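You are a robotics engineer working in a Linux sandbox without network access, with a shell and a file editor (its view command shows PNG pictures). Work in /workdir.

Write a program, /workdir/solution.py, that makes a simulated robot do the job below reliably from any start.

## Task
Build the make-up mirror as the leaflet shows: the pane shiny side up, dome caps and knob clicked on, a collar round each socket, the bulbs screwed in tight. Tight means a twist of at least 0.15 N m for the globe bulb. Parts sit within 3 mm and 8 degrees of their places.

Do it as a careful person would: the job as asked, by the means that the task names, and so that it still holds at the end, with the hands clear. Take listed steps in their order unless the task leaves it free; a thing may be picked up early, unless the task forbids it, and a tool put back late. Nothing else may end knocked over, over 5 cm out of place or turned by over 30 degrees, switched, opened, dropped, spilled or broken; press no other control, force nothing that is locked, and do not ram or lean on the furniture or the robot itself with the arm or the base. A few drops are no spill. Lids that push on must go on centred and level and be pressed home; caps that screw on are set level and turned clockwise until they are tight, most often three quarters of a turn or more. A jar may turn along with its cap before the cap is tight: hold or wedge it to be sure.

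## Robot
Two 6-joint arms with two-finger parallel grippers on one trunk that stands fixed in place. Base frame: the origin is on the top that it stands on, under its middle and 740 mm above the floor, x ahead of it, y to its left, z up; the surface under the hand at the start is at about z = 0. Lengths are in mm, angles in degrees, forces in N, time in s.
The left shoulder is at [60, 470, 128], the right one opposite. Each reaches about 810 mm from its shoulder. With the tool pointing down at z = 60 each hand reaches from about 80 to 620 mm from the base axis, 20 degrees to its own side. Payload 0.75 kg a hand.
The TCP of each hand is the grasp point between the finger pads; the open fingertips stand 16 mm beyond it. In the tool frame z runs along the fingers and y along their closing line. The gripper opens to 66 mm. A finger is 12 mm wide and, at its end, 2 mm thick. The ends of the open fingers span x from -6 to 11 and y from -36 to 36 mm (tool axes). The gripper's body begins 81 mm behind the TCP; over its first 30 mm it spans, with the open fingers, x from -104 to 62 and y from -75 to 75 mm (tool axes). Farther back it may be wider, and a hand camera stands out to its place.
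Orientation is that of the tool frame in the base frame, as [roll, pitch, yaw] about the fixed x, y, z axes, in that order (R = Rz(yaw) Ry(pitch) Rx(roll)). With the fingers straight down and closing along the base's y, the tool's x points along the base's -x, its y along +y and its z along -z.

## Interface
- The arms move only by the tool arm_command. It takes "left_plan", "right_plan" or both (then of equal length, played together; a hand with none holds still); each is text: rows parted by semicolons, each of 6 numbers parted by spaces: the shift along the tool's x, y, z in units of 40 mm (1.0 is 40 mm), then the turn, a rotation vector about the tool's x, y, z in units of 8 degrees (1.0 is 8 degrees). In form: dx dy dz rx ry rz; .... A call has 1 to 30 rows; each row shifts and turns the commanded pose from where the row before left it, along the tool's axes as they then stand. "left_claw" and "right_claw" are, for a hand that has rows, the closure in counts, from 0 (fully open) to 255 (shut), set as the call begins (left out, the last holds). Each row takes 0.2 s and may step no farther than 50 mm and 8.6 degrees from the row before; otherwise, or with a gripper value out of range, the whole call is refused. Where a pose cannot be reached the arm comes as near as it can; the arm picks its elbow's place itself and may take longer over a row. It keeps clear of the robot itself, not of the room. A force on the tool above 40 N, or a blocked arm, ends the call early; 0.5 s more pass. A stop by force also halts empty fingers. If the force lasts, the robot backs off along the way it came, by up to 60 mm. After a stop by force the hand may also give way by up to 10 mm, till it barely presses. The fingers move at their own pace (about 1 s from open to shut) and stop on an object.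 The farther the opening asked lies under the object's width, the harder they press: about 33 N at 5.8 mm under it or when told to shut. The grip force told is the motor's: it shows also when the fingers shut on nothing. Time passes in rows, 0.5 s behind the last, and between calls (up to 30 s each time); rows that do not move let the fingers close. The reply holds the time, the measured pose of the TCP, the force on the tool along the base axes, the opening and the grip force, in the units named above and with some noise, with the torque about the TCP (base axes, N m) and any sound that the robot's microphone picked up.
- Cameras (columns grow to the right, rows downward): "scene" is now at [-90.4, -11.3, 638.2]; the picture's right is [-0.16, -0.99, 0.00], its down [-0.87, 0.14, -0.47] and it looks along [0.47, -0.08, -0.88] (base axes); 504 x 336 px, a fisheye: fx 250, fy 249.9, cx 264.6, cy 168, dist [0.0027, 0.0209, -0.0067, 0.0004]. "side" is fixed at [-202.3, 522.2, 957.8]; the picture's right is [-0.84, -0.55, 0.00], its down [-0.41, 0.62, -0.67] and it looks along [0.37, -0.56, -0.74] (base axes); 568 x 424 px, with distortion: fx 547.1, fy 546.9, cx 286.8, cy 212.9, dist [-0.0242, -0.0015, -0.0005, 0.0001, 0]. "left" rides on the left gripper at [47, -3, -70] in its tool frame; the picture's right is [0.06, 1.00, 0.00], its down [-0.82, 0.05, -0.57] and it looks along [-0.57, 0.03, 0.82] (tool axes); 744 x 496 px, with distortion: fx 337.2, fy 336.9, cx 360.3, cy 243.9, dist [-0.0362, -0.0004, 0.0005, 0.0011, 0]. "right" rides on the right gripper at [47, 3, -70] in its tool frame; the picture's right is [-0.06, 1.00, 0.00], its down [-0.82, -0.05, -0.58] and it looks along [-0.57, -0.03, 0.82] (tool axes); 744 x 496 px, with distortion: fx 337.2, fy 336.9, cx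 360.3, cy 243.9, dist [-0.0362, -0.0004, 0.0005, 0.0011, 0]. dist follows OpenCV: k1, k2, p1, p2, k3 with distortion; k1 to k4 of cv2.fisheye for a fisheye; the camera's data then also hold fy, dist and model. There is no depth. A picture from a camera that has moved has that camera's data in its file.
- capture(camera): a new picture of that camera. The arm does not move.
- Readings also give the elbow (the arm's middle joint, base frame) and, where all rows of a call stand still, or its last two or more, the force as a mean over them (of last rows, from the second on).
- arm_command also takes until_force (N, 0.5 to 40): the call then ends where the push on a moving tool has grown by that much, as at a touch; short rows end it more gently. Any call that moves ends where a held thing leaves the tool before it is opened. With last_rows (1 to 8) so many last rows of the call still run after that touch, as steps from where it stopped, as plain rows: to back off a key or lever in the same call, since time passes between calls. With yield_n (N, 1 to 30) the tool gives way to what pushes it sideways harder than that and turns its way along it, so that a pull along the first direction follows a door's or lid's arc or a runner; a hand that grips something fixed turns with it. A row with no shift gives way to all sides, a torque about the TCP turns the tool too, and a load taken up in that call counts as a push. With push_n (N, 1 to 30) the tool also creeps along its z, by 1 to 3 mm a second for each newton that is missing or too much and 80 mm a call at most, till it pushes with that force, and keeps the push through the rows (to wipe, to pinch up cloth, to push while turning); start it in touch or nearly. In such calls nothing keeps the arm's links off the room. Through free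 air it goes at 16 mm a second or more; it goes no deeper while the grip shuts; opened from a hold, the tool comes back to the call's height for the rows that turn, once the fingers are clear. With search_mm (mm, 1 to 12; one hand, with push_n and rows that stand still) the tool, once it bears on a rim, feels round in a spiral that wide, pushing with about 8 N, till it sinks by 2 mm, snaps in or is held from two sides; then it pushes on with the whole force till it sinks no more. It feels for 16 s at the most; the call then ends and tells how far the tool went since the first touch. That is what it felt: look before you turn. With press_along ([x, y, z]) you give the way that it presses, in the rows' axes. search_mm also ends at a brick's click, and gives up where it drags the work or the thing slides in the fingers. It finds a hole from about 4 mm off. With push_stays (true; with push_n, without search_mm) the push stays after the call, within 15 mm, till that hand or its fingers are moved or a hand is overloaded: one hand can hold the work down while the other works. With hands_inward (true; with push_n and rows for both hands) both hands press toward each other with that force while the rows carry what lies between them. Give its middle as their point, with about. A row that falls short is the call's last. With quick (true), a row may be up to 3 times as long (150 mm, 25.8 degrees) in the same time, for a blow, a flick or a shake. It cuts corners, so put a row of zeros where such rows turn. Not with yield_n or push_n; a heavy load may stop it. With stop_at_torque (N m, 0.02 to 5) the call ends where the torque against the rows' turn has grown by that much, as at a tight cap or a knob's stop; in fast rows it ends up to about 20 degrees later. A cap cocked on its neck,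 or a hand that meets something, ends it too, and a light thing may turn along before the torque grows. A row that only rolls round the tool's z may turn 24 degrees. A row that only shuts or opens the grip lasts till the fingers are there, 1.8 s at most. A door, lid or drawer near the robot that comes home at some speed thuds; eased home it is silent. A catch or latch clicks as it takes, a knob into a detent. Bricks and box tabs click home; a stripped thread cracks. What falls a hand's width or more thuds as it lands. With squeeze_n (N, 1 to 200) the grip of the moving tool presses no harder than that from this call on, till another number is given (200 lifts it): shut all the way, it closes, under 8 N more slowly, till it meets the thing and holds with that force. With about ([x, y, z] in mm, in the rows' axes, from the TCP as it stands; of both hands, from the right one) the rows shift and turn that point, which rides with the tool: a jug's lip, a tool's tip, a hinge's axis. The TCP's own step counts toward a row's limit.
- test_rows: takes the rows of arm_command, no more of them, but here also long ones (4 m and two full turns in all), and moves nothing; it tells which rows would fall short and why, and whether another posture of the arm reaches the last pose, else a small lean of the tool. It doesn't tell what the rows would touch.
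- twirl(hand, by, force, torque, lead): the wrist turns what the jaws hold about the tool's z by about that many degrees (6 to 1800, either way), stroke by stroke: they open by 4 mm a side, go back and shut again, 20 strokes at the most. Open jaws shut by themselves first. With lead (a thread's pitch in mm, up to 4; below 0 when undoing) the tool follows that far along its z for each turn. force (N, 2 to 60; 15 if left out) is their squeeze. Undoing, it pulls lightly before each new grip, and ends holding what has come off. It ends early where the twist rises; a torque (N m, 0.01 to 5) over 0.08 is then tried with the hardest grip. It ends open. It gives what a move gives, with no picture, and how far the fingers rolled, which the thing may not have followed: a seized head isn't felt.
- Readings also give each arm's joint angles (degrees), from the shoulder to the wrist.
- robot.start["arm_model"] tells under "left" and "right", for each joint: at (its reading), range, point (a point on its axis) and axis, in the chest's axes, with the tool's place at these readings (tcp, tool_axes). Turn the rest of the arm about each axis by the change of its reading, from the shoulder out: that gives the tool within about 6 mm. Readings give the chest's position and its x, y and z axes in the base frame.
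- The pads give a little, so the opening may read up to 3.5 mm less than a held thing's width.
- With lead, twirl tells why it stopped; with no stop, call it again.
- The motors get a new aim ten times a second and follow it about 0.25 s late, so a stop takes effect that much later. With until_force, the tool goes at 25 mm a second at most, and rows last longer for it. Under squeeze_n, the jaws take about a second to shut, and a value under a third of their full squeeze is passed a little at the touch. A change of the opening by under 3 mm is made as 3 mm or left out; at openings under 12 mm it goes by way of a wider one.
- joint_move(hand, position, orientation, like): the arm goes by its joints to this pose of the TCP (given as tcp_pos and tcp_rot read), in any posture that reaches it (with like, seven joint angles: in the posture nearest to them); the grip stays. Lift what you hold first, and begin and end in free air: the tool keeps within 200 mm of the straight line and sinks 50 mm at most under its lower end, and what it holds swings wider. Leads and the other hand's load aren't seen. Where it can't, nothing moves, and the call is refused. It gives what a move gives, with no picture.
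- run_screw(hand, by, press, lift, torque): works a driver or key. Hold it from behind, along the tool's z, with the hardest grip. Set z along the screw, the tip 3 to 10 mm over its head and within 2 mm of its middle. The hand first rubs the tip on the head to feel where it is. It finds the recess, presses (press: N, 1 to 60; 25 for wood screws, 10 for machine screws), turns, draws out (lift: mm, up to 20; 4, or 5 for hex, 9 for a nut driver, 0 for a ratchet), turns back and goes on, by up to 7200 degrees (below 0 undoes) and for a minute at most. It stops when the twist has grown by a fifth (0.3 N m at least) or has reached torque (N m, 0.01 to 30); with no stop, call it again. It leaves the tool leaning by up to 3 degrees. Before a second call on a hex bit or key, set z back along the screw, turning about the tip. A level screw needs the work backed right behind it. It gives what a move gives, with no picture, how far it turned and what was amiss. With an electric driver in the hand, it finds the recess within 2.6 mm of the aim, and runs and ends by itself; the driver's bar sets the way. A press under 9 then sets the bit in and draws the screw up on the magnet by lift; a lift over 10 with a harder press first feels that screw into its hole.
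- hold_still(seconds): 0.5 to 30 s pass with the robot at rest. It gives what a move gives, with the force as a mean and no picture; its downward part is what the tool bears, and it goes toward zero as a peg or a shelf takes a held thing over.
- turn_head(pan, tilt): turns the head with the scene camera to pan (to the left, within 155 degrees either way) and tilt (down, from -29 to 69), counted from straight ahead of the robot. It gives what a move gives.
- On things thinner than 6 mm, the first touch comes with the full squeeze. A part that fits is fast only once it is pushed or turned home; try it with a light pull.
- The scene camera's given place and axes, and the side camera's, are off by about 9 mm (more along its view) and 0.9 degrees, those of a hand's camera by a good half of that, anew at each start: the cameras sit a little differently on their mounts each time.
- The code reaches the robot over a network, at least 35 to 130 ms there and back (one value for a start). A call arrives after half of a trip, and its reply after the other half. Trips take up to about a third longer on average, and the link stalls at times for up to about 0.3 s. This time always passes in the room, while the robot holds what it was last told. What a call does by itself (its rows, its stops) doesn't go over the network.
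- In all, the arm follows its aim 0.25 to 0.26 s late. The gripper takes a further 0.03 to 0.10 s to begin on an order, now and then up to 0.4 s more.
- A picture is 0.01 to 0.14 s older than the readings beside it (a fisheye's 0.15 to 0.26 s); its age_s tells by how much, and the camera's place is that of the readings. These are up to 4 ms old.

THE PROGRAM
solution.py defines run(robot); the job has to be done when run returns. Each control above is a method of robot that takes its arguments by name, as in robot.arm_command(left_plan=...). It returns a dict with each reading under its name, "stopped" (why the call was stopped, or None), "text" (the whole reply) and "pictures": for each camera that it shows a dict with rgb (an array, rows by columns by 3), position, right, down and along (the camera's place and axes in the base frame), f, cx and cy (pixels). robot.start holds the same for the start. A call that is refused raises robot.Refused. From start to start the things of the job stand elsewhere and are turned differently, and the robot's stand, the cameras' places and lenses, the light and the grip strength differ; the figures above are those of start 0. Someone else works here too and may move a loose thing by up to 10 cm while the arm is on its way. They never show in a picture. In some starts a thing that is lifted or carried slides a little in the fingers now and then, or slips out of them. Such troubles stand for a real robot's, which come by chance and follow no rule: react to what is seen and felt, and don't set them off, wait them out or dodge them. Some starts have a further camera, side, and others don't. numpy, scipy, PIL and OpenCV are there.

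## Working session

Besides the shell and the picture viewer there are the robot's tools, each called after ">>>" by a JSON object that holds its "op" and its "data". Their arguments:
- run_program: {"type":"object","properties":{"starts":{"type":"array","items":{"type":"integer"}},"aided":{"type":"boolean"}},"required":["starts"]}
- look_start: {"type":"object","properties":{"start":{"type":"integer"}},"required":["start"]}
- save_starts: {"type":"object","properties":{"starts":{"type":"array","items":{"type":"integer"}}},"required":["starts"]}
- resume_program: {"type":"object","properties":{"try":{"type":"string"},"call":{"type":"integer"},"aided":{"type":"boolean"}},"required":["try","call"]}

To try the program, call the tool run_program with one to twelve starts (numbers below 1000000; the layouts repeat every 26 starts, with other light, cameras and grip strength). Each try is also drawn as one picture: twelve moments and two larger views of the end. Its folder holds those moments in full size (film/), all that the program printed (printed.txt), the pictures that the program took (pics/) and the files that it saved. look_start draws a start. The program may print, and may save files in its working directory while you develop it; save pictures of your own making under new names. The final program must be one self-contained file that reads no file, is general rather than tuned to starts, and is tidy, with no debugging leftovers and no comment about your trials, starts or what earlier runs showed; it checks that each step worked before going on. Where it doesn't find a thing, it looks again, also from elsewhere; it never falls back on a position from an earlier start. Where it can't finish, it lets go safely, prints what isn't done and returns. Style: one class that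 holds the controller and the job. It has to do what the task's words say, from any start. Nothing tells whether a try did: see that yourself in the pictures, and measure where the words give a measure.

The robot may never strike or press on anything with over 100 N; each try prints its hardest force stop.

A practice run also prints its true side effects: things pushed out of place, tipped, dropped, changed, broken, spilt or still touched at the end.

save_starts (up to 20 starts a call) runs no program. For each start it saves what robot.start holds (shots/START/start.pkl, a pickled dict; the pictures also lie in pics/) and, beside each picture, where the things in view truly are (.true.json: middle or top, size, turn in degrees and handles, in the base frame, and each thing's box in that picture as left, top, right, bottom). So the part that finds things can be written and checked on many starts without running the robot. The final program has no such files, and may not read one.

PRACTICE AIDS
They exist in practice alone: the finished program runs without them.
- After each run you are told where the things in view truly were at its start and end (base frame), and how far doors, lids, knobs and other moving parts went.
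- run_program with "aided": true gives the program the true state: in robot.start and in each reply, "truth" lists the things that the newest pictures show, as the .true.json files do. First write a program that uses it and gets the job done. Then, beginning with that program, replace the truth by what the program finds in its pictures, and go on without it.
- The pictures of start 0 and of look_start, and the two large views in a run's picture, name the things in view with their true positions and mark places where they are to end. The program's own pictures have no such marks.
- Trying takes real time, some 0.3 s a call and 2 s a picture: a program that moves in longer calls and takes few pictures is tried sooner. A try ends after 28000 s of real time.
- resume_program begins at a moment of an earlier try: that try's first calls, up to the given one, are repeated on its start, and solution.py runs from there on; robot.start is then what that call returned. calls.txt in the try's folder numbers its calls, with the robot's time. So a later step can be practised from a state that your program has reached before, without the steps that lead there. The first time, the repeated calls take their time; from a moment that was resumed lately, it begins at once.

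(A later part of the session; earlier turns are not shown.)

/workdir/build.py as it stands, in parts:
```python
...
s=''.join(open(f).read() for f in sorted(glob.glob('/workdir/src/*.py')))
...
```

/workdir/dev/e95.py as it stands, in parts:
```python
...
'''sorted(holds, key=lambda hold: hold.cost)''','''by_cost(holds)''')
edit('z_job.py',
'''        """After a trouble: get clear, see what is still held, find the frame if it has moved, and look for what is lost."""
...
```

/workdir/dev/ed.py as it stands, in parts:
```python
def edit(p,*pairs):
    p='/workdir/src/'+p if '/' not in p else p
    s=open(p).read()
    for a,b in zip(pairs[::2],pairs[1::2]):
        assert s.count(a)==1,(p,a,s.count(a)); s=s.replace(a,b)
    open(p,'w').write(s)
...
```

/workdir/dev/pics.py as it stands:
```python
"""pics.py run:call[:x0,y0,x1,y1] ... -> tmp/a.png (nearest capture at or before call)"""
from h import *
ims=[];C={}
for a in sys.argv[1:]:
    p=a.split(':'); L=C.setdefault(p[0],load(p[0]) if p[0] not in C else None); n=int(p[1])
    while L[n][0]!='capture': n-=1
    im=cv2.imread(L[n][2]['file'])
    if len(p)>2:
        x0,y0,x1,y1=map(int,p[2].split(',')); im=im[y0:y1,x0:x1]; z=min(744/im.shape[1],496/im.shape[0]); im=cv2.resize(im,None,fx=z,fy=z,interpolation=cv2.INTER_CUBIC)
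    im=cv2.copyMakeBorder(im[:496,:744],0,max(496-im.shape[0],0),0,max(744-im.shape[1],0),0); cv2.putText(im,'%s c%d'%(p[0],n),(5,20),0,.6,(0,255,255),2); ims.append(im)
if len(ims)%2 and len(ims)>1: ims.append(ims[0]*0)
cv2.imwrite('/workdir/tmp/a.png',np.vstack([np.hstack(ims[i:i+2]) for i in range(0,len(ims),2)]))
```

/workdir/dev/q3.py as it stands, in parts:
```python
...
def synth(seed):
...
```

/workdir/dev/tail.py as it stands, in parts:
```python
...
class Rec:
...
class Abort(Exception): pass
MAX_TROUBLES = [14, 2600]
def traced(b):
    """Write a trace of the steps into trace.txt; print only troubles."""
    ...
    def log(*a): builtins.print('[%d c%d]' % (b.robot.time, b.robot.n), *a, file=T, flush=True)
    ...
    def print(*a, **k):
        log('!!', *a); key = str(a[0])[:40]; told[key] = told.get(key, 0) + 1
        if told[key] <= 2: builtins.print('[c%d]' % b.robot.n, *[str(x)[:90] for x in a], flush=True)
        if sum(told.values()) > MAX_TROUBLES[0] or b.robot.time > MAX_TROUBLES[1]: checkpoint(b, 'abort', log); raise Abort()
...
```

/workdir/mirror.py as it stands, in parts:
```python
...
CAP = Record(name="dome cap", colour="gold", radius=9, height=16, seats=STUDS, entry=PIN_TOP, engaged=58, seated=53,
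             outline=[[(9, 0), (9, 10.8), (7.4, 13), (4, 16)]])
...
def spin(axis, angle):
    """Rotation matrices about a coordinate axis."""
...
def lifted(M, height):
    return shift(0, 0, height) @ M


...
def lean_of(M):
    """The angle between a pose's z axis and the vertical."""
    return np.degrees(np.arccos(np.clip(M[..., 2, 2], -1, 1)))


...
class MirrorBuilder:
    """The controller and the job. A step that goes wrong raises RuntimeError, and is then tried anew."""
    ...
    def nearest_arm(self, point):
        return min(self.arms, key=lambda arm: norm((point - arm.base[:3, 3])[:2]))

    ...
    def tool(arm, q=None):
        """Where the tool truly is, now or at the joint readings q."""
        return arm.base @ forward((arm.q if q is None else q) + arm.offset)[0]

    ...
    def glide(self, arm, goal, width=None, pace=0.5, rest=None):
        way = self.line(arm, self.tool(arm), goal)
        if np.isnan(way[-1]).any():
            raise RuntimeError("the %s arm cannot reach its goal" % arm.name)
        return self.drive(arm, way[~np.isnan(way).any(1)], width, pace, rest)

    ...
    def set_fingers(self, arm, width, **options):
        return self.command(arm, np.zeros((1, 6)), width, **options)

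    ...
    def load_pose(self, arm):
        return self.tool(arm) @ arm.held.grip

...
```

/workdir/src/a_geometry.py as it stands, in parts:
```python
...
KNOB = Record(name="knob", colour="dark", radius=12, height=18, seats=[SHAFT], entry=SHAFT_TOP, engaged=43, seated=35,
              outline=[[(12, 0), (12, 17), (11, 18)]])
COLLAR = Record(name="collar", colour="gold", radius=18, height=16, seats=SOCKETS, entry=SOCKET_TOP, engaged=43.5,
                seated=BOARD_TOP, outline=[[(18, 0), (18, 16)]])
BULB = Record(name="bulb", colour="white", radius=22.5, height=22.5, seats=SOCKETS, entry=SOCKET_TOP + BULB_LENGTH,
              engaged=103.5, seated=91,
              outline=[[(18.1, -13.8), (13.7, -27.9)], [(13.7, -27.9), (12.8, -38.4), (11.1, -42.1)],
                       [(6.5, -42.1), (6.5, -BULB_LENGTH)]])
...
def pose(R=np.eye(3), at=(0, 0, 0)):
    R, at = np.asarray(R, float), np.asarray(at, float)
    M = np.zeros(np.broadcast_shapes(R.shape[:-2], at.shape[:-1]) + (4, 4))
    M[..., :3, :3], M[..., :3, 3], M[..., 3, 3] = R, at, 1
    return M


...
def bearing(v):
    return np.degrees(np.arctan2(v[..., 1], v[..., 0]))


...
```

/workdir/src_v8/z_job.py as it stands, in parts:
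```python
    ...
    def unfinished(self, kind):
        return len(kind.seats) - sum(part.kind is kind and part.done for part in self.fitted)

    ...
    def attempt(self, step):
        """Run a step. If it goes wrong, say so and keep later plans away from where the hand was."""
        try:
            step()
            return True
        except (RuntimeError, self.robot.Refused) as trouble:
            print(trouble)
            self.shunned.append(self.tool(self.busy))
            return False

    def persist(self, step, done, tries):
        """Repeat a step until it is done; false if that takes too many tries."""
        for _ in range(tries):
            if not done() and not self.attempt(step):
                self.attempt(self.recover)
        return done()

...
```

```bash
cd /workdir/dev; cat q2.py | head -70; cat > r8.py <<'E'
from q3 import *
for seed,kind,at in (1050,COLLAR,(-20,-301)),(1061,KNOB,(3,342)),(1149,BULB,(644,-181)):
    L,b=synth(seed)
    p=min((p for p in b.loose if p.kind is kind),key=lambda p:norm(p.pose[:2,3]-at))
    print(seed,'L',L,kind.name,p.pose[:3,3],p.pose[:3,2],'bases',[a.base[:2,3] for a in b.arms],'leaflet',b.leaflet[:2,3],'rack',b.rack[:2,3],bearing(b.rack[:3,0]))
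    arm=b.nearest_arm(p.pose[:3,3]); d=p.pose[:3,3]-arm.base[:3,3]
    print('   dist',norm(d[:2]),'bearing',bearing(d),'range',arm.range[:,0], 'near',[(o.kind.name,o.pose[:2,3].round()) for o in b.loose if o is not p and norm((o.pose-p.pose)[:2,3])<130])
E
OMP_NUM_THREADS=1 python r8.py; grep -n "KEEP_OUT" -B1 -A4 ../src/a_geometry.py
```

```text
from p2 import *
W={L:layout(L) for L in range(26)}
def outline(M,half,n=20):
    t=np.linspace(-1,1,n)
    P=np.array([(s*half[0],u*half[1],5) for s in(-1,1) for u in t]+[(u*half[0],s*half[1],5) for s in(-1,1) for u in t])
    return carry(flat(M),P)
def big(b):
    return dict(frame=block(b.frame,FRAME_HALF,99),pane=block(b.pane,PANE_HALF,99),rack=block(b.rack,RACK_HALF,99),leaf=block(b.leaflet@shift(60,0,0),(60,210),99))
def gapsof(b):
    B=big(b); f=outline(b.frame,FRAME_HALF); p=outline(b.pane,PANE_HALF)
    return [distance_to([B[k]],f).min() for k in('pane','rack','leaf')]+[distance_to([B['leaf']],p).min(),distance_to(b.base_blocks(),p).min()]
def pts(p):
    if p.kind is BULB: return carry(p.pose,[(0,0,0),(0,0,-32),(0,0,-52)])*(1,1,0)+(0,0,5),np.array([22.5,14,8])
    return p.pose[None,:3,3]*(1,1,0)+(0,0,5),np.array([p.kind.radius])
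def pgap(b,p,others):
    P,r=pts(p); B=big(b)
    g=[(distance_to([B[k]],P)-r).min() for k in B]+[(distance_to(b.base_blocks()+b.mast_blocks(),P)-r).min()]
    o=[q for x in others if x is not p for q in part_blocks(x.kind,x.pose)]
    return g+[(distance_to(o,P)-r).min() if o else 999]
if __name__=='__main__':
    G=np.array([gapsof(b) for b in W.values()]); print('frame-pane,rack,leaf; pane-leaf,base'); print(np.sort(G,0)[:4])
    for k in KINDS:
        G=np.array([pgap(b,p,b.loose) for b in W.values() for p in b.loose if p.kind is k and p.pose[2,3]<40])
        R=np.array([min(norm(p.pose[:2,3]-a.base[:2,3]) for a in b.arms) for b in W.values() for p in b.loose if p.kind is k])
        X=np.array([p.pose[:2,3] for b in W.values() for p in b.loose if p.kind is k])
        print(k.name,len(G),'frame pane rack leaf robot other', 'reach',np.sort(R)[[0,1,-2,-1]],X.min(0),X.max(0)); print(np.sort(G,0)[:4])
1050 L 7 collar [ -20.5 -301.     0. ] [0. 0. 1.] bases [array([ 62. , 459.3]), array([  79. , -483.3])] leaflet [543.8  44.6] rack [ 440.  -273.8] 1.007865886254201
   dist 207.61307337026074 bearing 118.62502594038656 range [-62.   76.5] near [('collar', array([  72., -333.]))]
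1061 L 25 knob [146.4 173.1   0. ] [0. 0. 1.] bases [array([ 76.8, 475.4]), array([  67.6, -463.6])] leaflet [570.2  52.1] rack [ 440.4 -267.9] -0.676781914258268
   dist 310.1410676846884 bearing -77.03515101716917 range [-76.5  62. ] near [('dome cap', array([128., 252.]))]
1149 L 18 bulb [ 644.8 -184.9   22.5] [0.1 1.  0.3] bases [array([ 61.6, 480.1]), array([  51.4, -457.2])] leaflet [482.1  -4.5] rack [ 369.2 -316.7] -1.27426146719417
   dist 652.8390324176976 bearing 24.653897669181546 range [-62.   76.5] near []
361-# What the robot's own controller keeps the grippers out of, by its readings.
362:KEEP_OUT = [post((60, 470), 113, 165), post((60, -470), 113, 165), post((0, 0), 55, 700, lean=-0.03)]
363-
364-
365-def gripper_balls(width):
366-    finger = FINGER_BALLS + (0, width / 2, 0, 0)
```

```bash
cd /workdir/dev; cat tr.sh; ./tr.sh 044_start187 325 400 | cut -c1-200 | grep -v "track\|measure_frame" | head -60; echo; ./tr.sh 044_start185 612 640 | cut -c1-200 | grep -v "track\|measure_frame"| head -30; echo;  ./tr.sh 044_start188 410 450 | cut -c1-200 | grep -v "track\|measure_frame"| head -40
```

```text
#!/bin/bash
# tr.sh run from to [exclude]
X=${4:-settle\\|roll\\|search}
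awk -v a=$2 -v b=$3 '{split($2,c,"[c\\]]"); if (c[2]+0>=a && c[2]+0<=b) print}' /workdir/runs/$1/trace.txt | grep -v "^\[[0-9]* c[0-9]*\] \($X\)" | sed 's/the \(right\|left\) tool went since the first touch//; s/stopped in row//; s/  */ /g; s/^\[[0-9]* /[/' | cut -c1-${W:-125}
[c325] pick True w 35.0
[c327] measure_grip [ 8.2 0.06 17.57] [-0.64 0. -0.77]
[c335] press 3 [-0.04 0.3 49.26] F [ 4.43 -1.59 7.17] w 35.0 
[c345] press 3 [-0.15 -0.14 49.27] F [-8.16 4.73 6.27] w 35.0 
[c354] press 3 [-0.82 0.08 49.27] F [-3.18 1.93 6.34] w 35.0 
[c360] press 3 [-0.8 -1.22 49.25] F [-6.11 3.29 6.29] w 35.0 
[c365] press 3 [ 1.13 -0.66 49.45] F [-7.3 3.79 6.16] w 35.0 
[c373] press 3 [ 0.71 1.14 49.34] F [0.27 0.32 6.47] w 35.0 
[c378] press 3 [-0.79 -0.48 49.36] F [ 2.4 -0.3 6.97] w 35.0 
[c383] press 3 [ 0.12 -1.59 49.36] F [ 1.78 -0.6 7.01] w 35.0 
[c388] press 3 [ 1.95 0.35 49.25] F [-3.95 2.54 6.67] w 35.0 
[c389] press 4 {'search_mm': 4} [11.52 3.92 48.81] F [-2.39 1.23 7.76] w 35.0 : [9.7, 3.3, -0.3]
[c389] !! the collar does not enter its seat
[c392] measure_grip [ 8. 0.05 17.59] [-0.62 0. -0.78]
[c396] press 3 [-0.72 -0.47 49.25] F [ 7.03 -2.02 7.02] w 35.0 

[c612] measure_grip [ 2.77 -0.05 8.42] [-0.72 0.03 -0.69]
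[c623] !! the right arm stays 7 mm off its goal
[c626] measure_grip [ 2.78 -0.06 8.43] [-0.72 0.03 -0.69]
[c640] press 3 [ 1.08 0.05 99.42] F [1.69 2.29 3.72] w 43.2 

[c412] press 3 [ 0.72 0.15 44.01] F [-0.22 0.91 4.4 ] w 34.8 
[c413] press 4 [-0.02 -0.55 31.93] F [-0.28 -0.18 5.68] w 34.8 
[c416] inspect collar 1 done True
[c416] insert DONE seat 1
[c416] checkpoint step5
[c416] plan bulb right at [ 333. -203. 23.] lean 68 tilt 24 cost 4.9 
[c426] !! the right arm stays 6 mm off its goal
[c427] plan bulb right at [ 333. -202. 23.] lean 70 tilt 32 cost 8.7 
[c436] !! the right arm stays 4 mm off its goal
[c437] plan bulb right at [ 333. -203. 23.] lean 71 tilt 0 cost 7.0 relay [ 290. -200. 22.5]
[c443] pick True w 43.2
[c445] measure_grip [ 3.68 -0.2 5.73] [-0.84 0.34 -0.42]
[c448] press 1.5 [ 19.98 -117.07 28.1 ] F [-4.44 -4.2 1.57] w 43.2 
```

```bash
cd /workdir/dev; W=200 ./tr.sh 044_start187 322 440 "roll\|search" | head -70; python pics.py 044_start187:327 044_start187:392 044_start188:418 044_start188:429
```

```text
[c323] settle [-0.07 -0.12 -1. ]
[c325] pick True w 35.0
[c327] track n 64 share 0.83 z 69.1 lean 0.6
[c327] measure_grip [ 8.2 0.06 17.57] [-0.64 0. -0.77]
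[c327] measure_frame [343.77 49.87 0.17] -86.92
[c333] settle [-0.03 0.01 -0.03]
[c335] press 3 [-0.04 0.3 49.26] F [ 4.43 -1.59 7.17] w 35.0 
[c343] settle [ 0.17 -0.13 1.19]
[c345] press 3 [-0.15 -0.14 49.27] F [-8.16 4.73 6.27] w 35.0 
[c352] settle [ 0.29 0.07 -0.13]
[c354] press 3 [-0.82 0.08 49.27] F [-3.18 1.93 6.34] w 35.0 
[c358] settle [-0.2 0.08 -0.43]
[c360] press 3 [-0.8 -1.22 49.25] F [-6.11 3.29 6.29] w 35.0 
[c363] settle [ 0. -0.18 0.69]
[c365] press 3 [ 1.13 -0.66 49.45] F [-7.3 3.79 6.16] w 35.0 
[c371] settle [-0.13 0.37 0.56]
[c373] press 3 [ 0.71 1.14 49.34] F [0.27 0.32 6.47] w 35.0 
[c376] settle [ 0.24 0.16 -0.66]
[c378] press 3 [-0.79 -0.48 49.36] F [ 2.4 -0.3 6.97] w 35.0 
[c381] settle [-0. -0.18 -0.21]
[c383] press 3 [ 0.12 -1.59 49.36] F [ 1.78 -0.6 7.01] w 35.0 
[c386] settle [0.29 0.02 0.75]
[c388] press 3 [ 1.95 0.35 49.25] F [-3.95 2.54 6.67] w 35.0 
[c389] press 4 {'search_mm': 4} [11.52 3.92 48.81] F [-2.39 1.23 7.76] w 35.0 : [9.7, 3.3, -0.3]
[c389] !! the collar does not enter its seat
[c392] track n 62 share 0.81 z 70.0 lean 1.0
[c392] measure_grip [ 8. 0.05 17.59] [-0.62 0. -0.78]
[c392] measure_frame [343.51 50.03 0.22] -86.88
[c394] settle [ 0.24 -0.41 -0.11]
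[c396] press 3 [-0.72 -0.47 49.25] F [ 7.03 -2.02 7.02] w 35.0 
[c401] settle [0.22 0.15 0. ]
[c403] press 3 [-0.17 -0.7 49.23] F [1.11 0.32 6.96] w 35.0 
[c408] settle [ 0.12 -0.05 -0.11]
[c410] press 3 [-0.81 -0.71 34.13] F [ 1.49 -0.39 3.84] w 35.0 
[c413] measure_frame [343.27 50.31 -0.52] -86.95
[c413] inspect collar 0 done True
[c413] insert DONE seat 0
[c413] checkpoint step5
[c413] plan bulb right at [ 465. -186. 66.] lean 0 tilt 40 cost 3.3 
[c419] settle [ 0.13 -1.44 -1.08]
[c420] settle [ 0.43 0.47 -0.12]
[c422] pick True w 43.3
[c424] track n 72 share 0.73 z 127.4 lean 0.4
[c424] track n 54 share 0.54 z 127.5 lean 1.3
[c424] measure_grip [3.16 0.03 7.57] [-0.61 0. -0.79]
[c424] measure_frame [342.8 50.43 0.19] -86.99
[c429] settle [-0.12 -0.19 0.6 ]
[c431] press 3 [ 0.33 -1.21 104.41] F [2.69 6.05 7.46] w 43.3 
[c432] press 4 [-0.01 -0.44 99.49] F [2.63 6.24 7.62] w 43.3 
[c434] insert DONE seat 5
[c434] screwing_stance right seat 5 cost 3.7 -160..160
[c437] measure_frame [342.77 49.7 0.05] -87.01
[c437] measure_globe [ 0.14 -0.05 99.91] h 99.9
[c439] settle [-0.12 0.08 -0.77]
[c440] measure_frame [342.51 49.57 0.03] -87.01
[c440] measure_globe [ 0.4 0.1 100. ] h 100.0
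```

View /workdir/tmp/a.png

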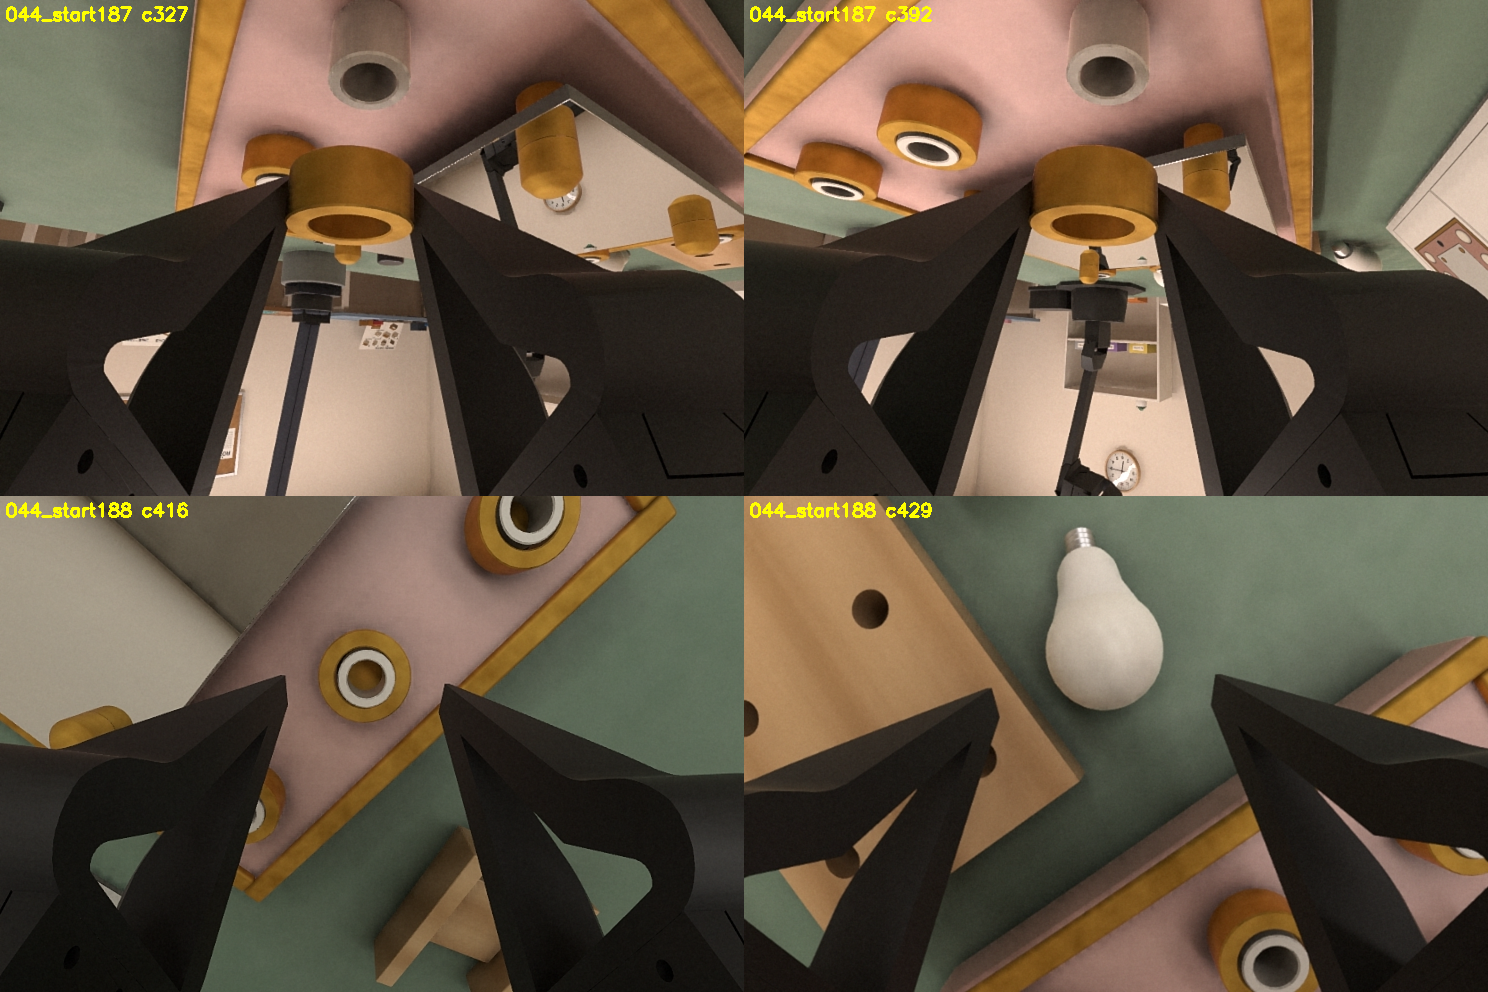

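```bash
cd /workdir; ls exp; for f in exp/drop*.py exp/slip*.py; do echo "== $f"; cat $f; done 2>/dev/null | head -90
```

```text
collars.py
drag.py
drops.py
full.py
hand.py
ins.py
keep.py
pane.py
prep.py
probe.py
res.py
screw.py
search.py
shove.py
== exp/drops.py
def run(robot):
    b = MirrorBuilder(Rec(robot)); log = traced(b); MAX_TROUBLES[:] = 30, 3500
    rng = np.random.default_rng(int(abs(robot.start['left_force'][0] * 1000 + robot.start['right_tcp_pos'][0] * 10)))
    pick, budget = MirrorBuilder.pick, {'dome cap': 3, 'knob': 1, 'collar': 2, 'bulb': 2}
    def dropping(s, grasp):
        r = pick(s, grasp); arm = grasp.arm; name = grasp.part.kind.name
        if r and budget[name] and not dropped[0]:
            budget[name] -= 1; dropped[0] = True
            try: s.glide(arm, lifted(s.tool(arm), rng.uniform(-25, 5)) @ pose(spin(1, rng.uniform(-25, 25))))
            except RuntimeError: pass
            log('DROP', name, s.load_pose(arm)[:3, 3], lean_of(s.load_pose(arm)))
            s.set_fingers(arm, 66); s.set_fingers(arm, 0)
        return r
    dropped = [False]; note = MirrorBuilder.note_fitted
    def noted(s, *a): dropped[0] = False; return note(s, *a)
    MirrorBuilder.pick, MirrorBuilder.note_fitted = dropping, noted
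    try: b.build()
    except Abort: pass
    except Exception: traceback.print_exc()
== exp/slip*.py
```

```bash
cd /workdir/dev; python - <<'E'
from ed import *
edit('z_job.py','except (RuntimeError, self.robot.Refused) as trouble:','except (RuntimeError, ValueError, self.robot.Refused) as trouble:')
E
cd ..; cat > exp/capdrops.py <<'E'
def run(robot):
    b = MirrorBuilder(Rec(robot)); log = traced(b); MAX_TROUBLES[:] = 30, 2000
    rng = np.random.default_rng(int(abs(robot.start['left_force'][0] * 1000 + robot.start['right_tcp_pos'][0] * 10)))
    pick, budget = MirrorBuilder.pick, [4]
    def dropping(s, grasp):
        r = pick(s, grasp); arm = grasp.arm
        if r and budget[0] and not dropped[0]:
            budget[0] -= 1; dropped[0] = True
            try: s.glide(arm, lifted(s.tool(arm), rng.uniform(-35, -5)) @ pose(spin(1, rng.choice([-1, 1]) * rng.uniform(25, 45))))
            except RuntimeError: pass
            log('DROP', s.load_pose(arm)[:3, 3], lean_of(s.load_pose(arm)))
            s.set_fingers(arm, 66); s.set_fingers(arm, 0)
        return r
    dropped = [False]; note = MirrorBuilder.note_fitted
    def noted(s, *a): dropped[0] = False; return note(s, *a)
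    MirrorBuilder.pick, MirrorBuilder.note_fitted = dropping, noted
    try:
        b.persist(b.prepare, lambda: b.right.calibrated, 4); b.persist(b.fit_pane, lambda: b.pane_fitted, 14)
        print('caps done', b.persist(partial(b.fit_next, CAP), lambda: not b.unfinished(CAP), 40))
    except Abort: pass
    except Exception: traceback.print_exc()
E
python build.py capdrops
```

```text
(no output)
```

>>> {"op": "run_program", "data": {"starts": [27,29,31,33,35,37,39,41]}}

```text
start 27: the program ran to its end; ended at 533 s after 297 calls; force stops 1, the hardest at 40 N; side effects: none; picture: runs/045_start27/film.png
truly, at the start (base frame, mm): mirror frame middle [345.0, 100.0, 31.0], turned -90.0 degrees; mirror pane middle [434.0, 449.0, 33.0], turned -85.0 degrees; socket collar middle [266.0, -381.0, 8.0], turned -10.0 degrees; socket collar middle [341.0, -366.0, 8.0], turned -5.0 degrees; socket collar middle [254.0, -274.0, 8.0], turned -91.0 degrees; socket collar middle [78.0, -106.0, 8.0], turned -66.0 degrees; socket collar middle [164.0, -56.0, 8.0], turned -103.0 degrees; socket collar middle [160.0, -141.0, 8.0], turned -11.0 degrees; dome cap middle [306.0, 508.0, 8.0], turned 159.0 degrees; dome cap middle [51.0, 203.0, 8.0], turned 99.0 degrees; dome cap middle [308.0, 337.0, 8.0], turned 113.0 degrees; dome cap middle [225.0, 331.0, 8.0], turned 40.0 degrees; dimmer knob middle [269.0, 434.0, 9.0], turned 116.0 degrees; globe bulb middle [625.0, -198.0, 18.0], turned -80.0 degrees; globe bulb middle [329.0, -264.0, 18.0], turned -101.0 degrees; globe bulb middle [230.0, -158.0, 18.0], turned 120.0 degrees
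truly, at the end (base frame, mm): mirror frame middle [345.0, 100.0, 31.0], turned -90.0 degrees; mirror pane middle [363.0, 101.0, 51.0], turned -90.0 degrees; socket collar middle [266.0, -381.0, 8.0], turned -10.0 degrees; socket collar middle [341.0, -366.0, 8.0], turned -5.0 degrees; socket collar middle [254.0, -274.0, 8.0], turned -91.0 degrees; socket collar middle [78.0, -106.0, 8.0], turned -66.0 degrees; socket collar middle [164.0, -56.0, 8.0], turned -103.0 degrees; socket collar middle [160.0, -141.0, 8.0], turned -11.0 degrees; dome cap middle [434.0, 166.0, 61.0], turned 159.0 degrees; dome cap middle [292.0, 34.0, 61.0], turned 164.0 degrees; dome cap middle [434.0, 34.0, 61.0], turned 134.0 degrees; dome cap middle [292.0, 166.0, 61.0], turned 21.0 degrees; dimmer knob middle [269.0, 434.0, 9.0], turned 116.0 degrees; globe bulb middle [625.0, -198.0, 18.0], turned -80.0 degrees; globe bulb middle [329.0, -264.0, 18.0], turned -101.0 degrees; globe bulb middle [230.0, -158.0, 18.0], turned 120.0 degrees
[c96] the dome cap has slipped out
[c142] the dome cap has slipped out
[c149] the dome cap is no longer where it was
[c297] caps done True

start 29: the program ran to its end; ended at 639 s after 344 calls; force stops 0; side effects: none; picture: runs/045_start29/film.png
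truly, at the start (base frame, mm): mirror frame middle [317.0, 82.0, 31.0], turned -91.0 degrees; mirror pane middle [388.0, 436.0, 33.0], turned -90.0 degrees; socket collar middle [240.0, -228.0, 8.0], turned 172.0 degrees; socket collar middle [494.0, -393.0, 8.0], turned -168.0 degrees; socket collar middle [179.0, -198.0, 8.0], turned 38.0 degrees; socket collar middle [19.0, -219.0, 8.0], turned -42.0 degrees; socket collar middle [261.0, -158.0, 8.0], turned 74.0 degrees; socket collar middle [192.0, -328.0, 8.0], turned -140.0 degrees; dome cap middle [228.0, 397.0, 8.0], turned 82.0 degrees; dome cap middle [59.0, 245.0, 8.0], turned -20.0 degrees; dome cap middle [172.0, 337.0, 8.0], turned 158.0 degrees; dimmer knob middle [286.0, 306.0, 9.0], turned 57.0 degrees; globe bulb middle [99.0, -8.0, 18.0], turned -114.0 degrees; globe bulb middle [370.0, -376.0, 18.0], turned 119.0 degrees; globe bulb middle [94.0, -291.0, 18.0], turned 45.0 degrees; globe bulb middle [417.0, -146.0, 48.0], turned -90.0 degrees
truly, at the end (base frame, mm): mirror frame middle [317.0, 82.0, 31.0], turned -90.0 degrees; mirror pane middle [334.0, 83.0, 51.0], turned -90.0 degrees; socket collar middle [240.0, -228.0, 8.0], turned 172.0 degrees; socket collar middle [494.0, -393.0, 8.0], turned -168.0 degrees; socket collar middle [179.0, -198.0, 8.0], turned 38.0 degrees; socket collar middle [19.0, -219.0, 8.0], turned -42.0 degrees; socket collar middle [261.0, -158.0, 8.0], turned 74.0 degrees; socket collar middle [192.0, -328.0, 8.0], turned -140.0 degrees; dome cap middle [264.0, 149.0, 61.0], turned 41.0 degrees; dome cap middle [263.0, 17.0, 61.0], turned 81.0 degrees; dome cap middle [406.0, 147.0, 61.0], turned 116.0 degrees; dome cap middle [405.0, 15.0, 61.0], turned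 -99.0 degrees; dimmer knob middle [286.0, 306.0, 9.0], turned 57.0 degrees; globe bulb middle [99.0, -8.0, 18.0], turned -114.0 degrees; globe bulb middle [370.0, -376.0, 18.0], turned 119.0 degrees; globe bulb middle [94.0, -291.0, 18.0], turned 45.0 degrees
[c104] the dome cap has slipped out
[c118] the dome cap is not seen well in the fingers
[c128] the left arm was stopped: stopped in row 4 (left hand): the held thing left the tool; the 
[c147] the right arm was stopped: stopped in row 7 (right hand): the held thing left the tool; th
[c206] the dome cap has slipped out
[c344] caps done True

start 31: the program ran to its end; ended at 518 s after 280 calls; force stops 0; side effects: none; picture: runs/045_start31/film.png
truly, at the start (base frame, mm): mirror frame middle [347.0, 41.0, 31.0], turned -88.0 degrees; mirror pane middle [467.0, 386.0, 33.0], turned -80.0 degrees; socket collar middle [74.0, -208.0, 8.0], turned 94.0 degrees; socket collar middle [137.0, -196.0, 8.0], turned -93.0 degrees; socket collar middle [234.0, -279.0, 8.0], turned -85.0 degrees; socket collar middle [652.0, -247.0, 8.0], turned 81.0 degrees; socket collar middle [149.0, -369.0, 8.0], turned -31.0 degrees; socket collar middle [76.0, -63.0, 8.0], turned -22.0 degrees; dome cap middle [209.0, 249.0, 8.0], turned -105.0 degrees; dome cap middle [504.0, 249.0, 8.0], turned 30.0 degrees; dome cap middle [124.0, 330.0, 8.0], turned -40.0 degrees; dome cap middle [154.0, 104.0, 8.0], turned 135.0 degrees; dimmer knob middle [277.0, 465.0, 9.0], turned 146.0 degrees; globe bulb middle [311.0, -247.0, 18.0], turned -83.0 degrees; globe bulb middle [262.0, -455.0, 18.0], turned -156.0 degrees; globe bulb middle [489.0, -421.0, 18.0], turned -1.0 degrees
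truly, at the end (base frame, mm): mirror frame middle [346.0, 41.0, 31.0], turned -87.0 degrees; mirror pane middle [364.0, 43.0, 51.0], turned -87.0 degrees; socket collar middle [74.0, -208.0, 8.0], turned 94.0 degrees; socket collar middle [137.0, -196.0, 8.0], turned -93.0 degrees; socket collar middle [234.0, -279.0, 8.0], turned -85.0 degrees; socket collar middle [652.0, -247.0, 8.0], turned 81.0 degrees; socket collar middle [149.0, -369.0, 8.0], turned -31.0 degrees; socket collar middle [76.0, -63.0, 8.0], turned -22.0 degrees; dome cap middle [290.0, 105.0, 61.0], turned -105.0 degrees; dome cap middle [296.0, -27.0, 61.0], turned 115.0 degrees; dome cap middle [432.0, 111.0, 61.0], turned 139.0 degrees; dome cap middle [438.0, -20.0, 61.0], turned -5.0 degrees; dimmer knob middle [277.0, 465.0, 9.0], turned 146.0 degrees; globe bulb middle [311.0, -247.0, 18.0], turned -83.0 degrees; globe bulb middle [262.0, -455.0, 18.0], turned -156.0 degrees; globe bulb middle [489.0, -421.0, 18.0], turned -1.0 degrees
[c109] the dome cap has slipped out
[c144] the dome cap has slipped out
[c245] the left arm stays 2 mm off its goal
[c280] caps done True

start 33: the program ran to its end; ended at 490 s after 276 calls; force stops 0; side effects: none; picture: runs/045_start33/film.png
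truly, at the start (base frame, mm): mirror frame middle [345.0, 50.0, 31.0], turned -90.0 degrees; mirror pane middle [471.0, 371.0, 33.0], turned -87.0 degrees; socket collar middle [290.0, -328.0, 8.0], turned -82.0 degrees; socket collar middle [153.0, -44.0, 8.0], turned -93.0 degrees; socket collar middle [350.0, -433.0, 8.0], turned 33.0 degrees; socket collar middle [222.0, -444.0, 8.0], turned -8.0 degrees; socket collar middle [208.0, -180.0, 8.0], turned -171.0 degrees; socket collar middle [26.0, -144.0, 8.0], turned 61.0 degrees; dome cap middle [94.0, 35.0, 8.0], turned -54.0 degrees; dome cap middle [150.0, 144.0, 8.0], turned 27.0 degrees; dome cap middle [228.0, 418.0, 8.0], turned -33.0 degrees; dome cap middle [282.0, 534.0, 8.0], turned -53.0 degrees; dimmer knob middle [354.0, 505.0, 9.0], turned 30.0 degrees; globe bulb middle [523.0, -221.0, 18.0], turned 85.0 degrees; globe bulb middle [393.0, -270.0, 48.0], turned -90.0 degrees; globe bulb middle [615.0, -262.0, 18.0], turned -171.0 degrees
truly, at the end (base frame, mm): mirror frame middle [345.0, 50.0, 31.0], turned -90.0 degrees; mirror pane middle [364.0, 50.0, 51.0], turned -90.0 degrees; socket collar middle [290.0, -328.0, 8.0], turned -82.0 degrees; socket collar middle [153.0, -44.0, 8.0], turned -93.0 degrees; socket collar middle [350.0, -433.0, 8.0], turned 33.0 degrees; socket collar middle [222.0, -444.0, 8.0], turned -8.0 degrees; socket collar middle [208.0, -180.0, 8.0], turned -171.0 degrees; socket collar middle [26.0, -144.0, 8.0], turned 61.0 degrees; dome cap middle [434.0, -16.0, 61.0], turned -45.0 degrees; dome cap middle [292.0, -16.0, 61.0], turned 96.0 degrees; dome cap middle [434.0, 116.0, 61.0], turned -44.0 degrees; dome cap middle [292.0, 116.0, 61.0], turned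 -97.0 degrees; dimmer knob middle [354.0, 505.0, 9.0], turned 30.0 degrees; globe bulb middle [523.0, -221.0, 18.0], turned 85.0 degrees; globe bulb middle [393.0, -270.0, 48.0], turned -90.0 degrees; globe bulb middle [615.0, -262.0, 18.0], turned -171.0 degrees
[c103] the dome cap has slipped out
[c139] the dome cap has slipped out
[c220] the dome cap is no longer where it was
[c276] caps done True

start 35: the program ran to its end; ended at 583 s after 312 calls; force stops 0; side effects: none; picture: runs/045_start35/film.png
truly, at the start (base frame, mm): mirror frame middle [346.0, -27.0, 31.0], turned -88.0 degrees; mirror pane middle [369.0, 302.0, 33.0], turned -79.0 degrees; socket collar middle [161.0, -153.0, 8.0], turned -11.0 degrees; socket collar middle [239.0, -293.0, 8.0], turned 127.0 degrees; socket collar middle [232.0, -508.0, 8.0], turned -91.0 degrees; socket collar middle [103.0, -217.0, 8.0], turned -122.0 degrees; socket collar middle [83.0, -334.0, 8.0], turned -155.0 degrees; socket collar middle [320.0, -502.0, 8.0], turned 50.0 degrees; dome cap middle [228.0, 296.0, 8.0], turned 85.0 degrees; dome cap middle [132.0, 132.0, 8.0], turned 131.0 degrees; dome cap middle [44.0, 122.0, 8.0], turned -154.0 degrees; dimmer knob middle [202.0, 382.0, 9.0], turned 53.0 degrees; globe bulb middle [589.0, -399.0, 18.0], turned -180.0 degrees; globe bulb middle [393.0, -370.0, 48.0], turned -90.0 degrees; globe bulb middle [417.0, -555.0, 18.0], turned -132.0 degrees; globe bulb middle [467.0, -296.0, 48.0], turned -90.0 degrees
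truly, at the end (base frame, mm): mirror frame middle [346.0, -27.0, 31.0], turned -88.0 degrees; mirror pane middle [364.0, -26.0, 51.0], turned -88.0 degrees; socket collar middle [161.0, -153.0, 8.0], turned -11.0 degrees; socket collar middle [239.0, -293.0, 8.0], turned 127.0 degrees; socket collar middle [232.0, -508.0, 8.0], turned -91.0 degrees; socket collar middle [103.0, -217.0, 8.0], turned -122.0 degrees; socket collar middle [83.0, -334.0, 8.0], turned -155.0 degrees; socket collar middle [320.0, -502.0, 8.0], turned 50.0 degrees; dome cap middle [437.0, -91.0, 61.0], turned -115.0 degrees; dome cap middle [295.0, -95.0, 61.0], turned 104.0 degrees; dimmer knob middle [202.0, 382.0, 9.0], turned 53.0 degrees; globe bulb middle [589.0, -399.0, 18.0], turned -180.0 degrees; globe bulb middle [393.0, -370.0, 48.0], turned -90.0 degrees; globe bulb middle [417.0, -555.0, 18.0], turned -132.0 degrees; globe bulb middle [467.0, -296.0, 48.0], turned -90.0 degrees; globe bulb middle [202.0, -396.0, 18.0], turned -72.0 degrees
[c109] the dome cap has slipped out
[c153] the dome cap has slipped out
[c269] the dome cap is no longer where it was
[c312] caps done True

start 37: the program ran to its end; ended at 447 s after 256 calls; force stops 0; side effects: none; picture: runs/045_start37/film.png
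truly, at the start (base frame, mm): mirror frame middle [298.0, 9.0, 31.0], turned -8.0 degrees; mirror pane middle [436.0, 373.0, 33.0], turned -99.0 degrees; socket collar middle [310.0, -219.0, 8.0], turned 19.0 degrees; socket collar middle [174.0, -345.0, 8.0], turned -22.0 degrees; socket collar middle [236.0, -288.0, 8.0], turned 22.0 degrees; socket collar middle [233.0, -197.0, 8.0], turned 40.0 degrees; socket collar middle [532.0, -347.0, 8.0], turned 160.0 degrees; socket collar middle [239.0, -459.0, 8.0], turned -90.0 degrees; dome cap middle [453.0, 191.0, 8.0], turned 17.0 degrees; dome cap middle [241.0, 195.0, 8.0], turned -152.0 degrees; dome cap middle [198.0, 253.0, 8.0], turned -32.0 degrees; dome cap middle [150.0, 325.0, 8.0], turned -105.0 degrees; dimmer knob middle [295.0, 455.0, 9.0], turned 22.0 degrees; globe bulb middle [431.0, -473.0, 18.0], turned -78.0 degrees; globe bulb middle [385.0, -267.0, 48.0], turned -91.0 degrees; globe bulb middle [554.0, -436.0, 18.0], turned 52.0 degrees
truly, at the end (base frame, mm): mirror frame middle [298.0, 9.0, 31.0], turned -8.0 degrees; mirror pane middle [301.0, 27.0, 51.0], turned 172.0 degrees; socket collar middle [310.0, -219.0, 8.0], turned 19.0 degrees; socket collar middle [174.0, -345.0, 8.0], turned -22.0 degrees; socket collar middle [236.0, -288.0, 8.0], turned 22.0 degrees; socket collar middle [233.0, -197.0, 8.0], turned 40.0 degrees; socket collar middle [532.0, -347.0, 8.0], turned 160.0 degrees; socket collar middle [239.0, -459.0, 8.0], turned -90.0 degrees; dome cap middle [376.0, 88.0, 61.0], turned 8.0 degrees; dome cap middle [245.0, 106.0, 61.0], turned -179.0 degrees; dome cap middle [356.0, -53.0, 61.0], turned 129.0 degrees; dome cap middle [225.0, -34.0, 61.0], turned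 -15.0 degrees; dimmer knob middle [295.0, 455.0, 9.0], turned 22.0 degrees; globe bulb middle [431.0, -473.0, 18.0], turned -78.0 degrees; globe bulb middle [385.0, -267.0, 48.0], turned -91.0 degrees; globe bulb middle [554.0, -436.0, 18.0], turned 52.0 degrees
[c111] the dome cap has slipped out
[c151] the dome cap has slipped out
[c256] caps done True

start 39: the program ran to its end; ended at 419 s after 231 calls; force stops 1, the hardest at 42 N; side effects: none; picture: runs/045_start39/film.png
truly, at the start (base frame, mm): mirror frame middle [302.0, 98.0, 31.0], turned 83.0 degrees; mirror pane middle [336.0, 396.0, 33.0], turned -90.0 degrees; socket collar middle [70.0, -257.0, 8.0], turned -156.0 degrees; socket collar middle [107.0, -125.0, 8.0], turned -130.0 degrees; socket collar middle [260.0, -436.0, 8.0], turned -133.0 degrees; socket collar middle [74.0, -337.0, 8.0], turned 21.0 degrees; socket collar middle [276.0, -165.0, 8.0], turned 22.0 degrees; socket collar middle [117.0, -195.0, 8.0], turned -102.0 degrees; dome cap middle [194.0, 402.0, 8.0], turned -57.0 degrees; dome cap middle [123.0, 266.0, 8.0], turned -79.0 degrees; dome cap middle [73.0, 112.0, 8.0], turned -133.0 degrees; dome cap middle [223.0, 524.0, 8.0], turned 120.0 degrees; dimmer knob middle [22.0, 340.0, 9.0], turned -4.0 degrees; globe bulb middle [591.0, -227.0, 18.0], turned 20.0 degrees; globe bulb middle [193.0, -168.0, 18.0], turned 105.0 degrees; globe bulb middle [563.0, -371.0, 18.0], turned -47.0 degrees
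truly, at the end (base frame, mm): mirror frame middle [302.0, 98.0, 31.0], turned 83.0 degrees; mirror pane middle [284.0, 102.0, 51.0], turned -97.0 degrees; socket collar middle [70.0, -257.0, 8.0], turned -156.0 degrees; socket collar middle [107.0, -125.0, 8.0], turned -130.0 degrees; socket collar middle [260.0, -436.0, 8.0], turned -133.0 degrees; socket collar middle [74.0, -337.0, 8.0], turned 21.0 degrees; socket collar middle [276.0, -165.0, 8.0], turned 22.0 degrees; socket collar middle [117.0, -195.0, 8.0], turned -102.0 degrees; dome cap middle [346.0, 26.0, 61.0], turned -176.0 degrees; dome cap middle [223.0, 175.0, 61.0], turned -28.0 degrees; dome cap middle [205.0, 44.0, 61.0], turned -102.0 degrees; dome cap middle [363.0, 157.0, 61.0], turned 60.0 degrees; dimmer knob middle [22.0, 340.0, 9.0], turned -4.0 degrees; globe bulb middle [591.0, -227.0, 18.0], turned 20.0 degrees; globe bulb middle [193.0, -168.0, 18.0], turned 105.0 degrees; globe bulb middle [563.0, -371.0, 18.0], turned -47.0 degrees
[c97] the dome cap has slipped out
[c127] the dome cap has slipped out
[c231] caps done True

start 41: the program ran to its end; ended at 851 s after 469 calls; force stops 0; side effects: none; picture: runs/045_start41/film.png
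truly, at the start (base frame, mm): mirror frame middle [292.0, 30.0, 31.0], turned 178.0 degrees; mirror pane middle [431.0, 407.0, 33.0], turned -67.0 degrees; socket collar middle [290.0, -316.0, 8.0], turned -72.0 degrees; socket collar middle [652.0, -247.0, 8.0], turned -86.0 degrees; socket collar middle [147.0, -327.0, 8.0], turned -170.0 degrees; socket collar middle [242.0, -180.0, 8.0], turned 169.0 degrees; socket collar middle [323.0, -169.0, 8.0], turned 111.0 degrees; socket collar middle [558.0, -324.0, 8.0], turned 119.0 degrees; dome cap middle [144.0, 358.0, 8.0], turned -100.0 degrees; dome cap middle [457.0, 225.0, 8.0], turned -50.0 degrees; dome cap middle [153.0, 277.0, 8.0], turned 2.0 degrees; dome cap middle [313.0, 236.0, 8.0], turned -167.0 degrees; dimmer knob middle [75.0, 149.0, 9.0], turned -95.0 degrees; globe bulb middle [138.0, -173.0, 18.0], turned 23.0 degrees; globe bulb middle [393.0, -270.0, 48.0], turned -90.0 degrees; globe bulb middle [288.0, -469.0, 18.0], turned -52.0 degrees
truly, at the end (base frame, mm): mirror frame middle [292.0, 30.0, 31.0], turned 178.0 degrees; mirror pane middle [291.0, 12.0, 51.0], turned 178.0 degrees; socket collar middle [290.0, -316.0, 8.0], turned -72.0 degrees; socket collar middle [652.0, -247.0, 8.0], turned -86.0 degrees; socket collar middle [147.0, -327.0, 8.0], turned -170.0 degrees; socket collar middle [242.0, -180.0, 8.0], turned 169.0 degrees; socket collar middle [323.0, -169.0, 8.0], turned 111.0 degrees; socket collar middle [558.0, -324.0, 8.0], turned 119.0 degrees; dome cap middle [126.0, 376.0, 9.0], turned -137.0 degrees; dome cap middle [227.0, 85.0, 61.0], turned 2.0 degrees; dome cap middle [354.0, -62.0, 61.0], turned -116.0 degrees; dimmer knob middle [75.0, 149.0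, 9.0], turned -95.0 degrees; globe bulb middle [138.0, -173.0, 18.0], turned 23.0 degrees; globe bulb middle [393.0, -270.0, 48.0], turned -90.0 degrees; globe bulb middle [288.0, -469.0, 18.0], turned -52.0 degrees; globe bulb middle [548.0, -257.0, 18.0], turned 87.0 degrees
[c90] the left arm was stopped: stopped in row 6 (left hand): the held thing left the tool; the 
[c107] the dome cap has slipped out
[c149] the dome cap has slipped out
[c349] no way is found to take a dome cap and fit it
[c354] no way is found to take a dome cap and fit it
[c469] caps done False
```

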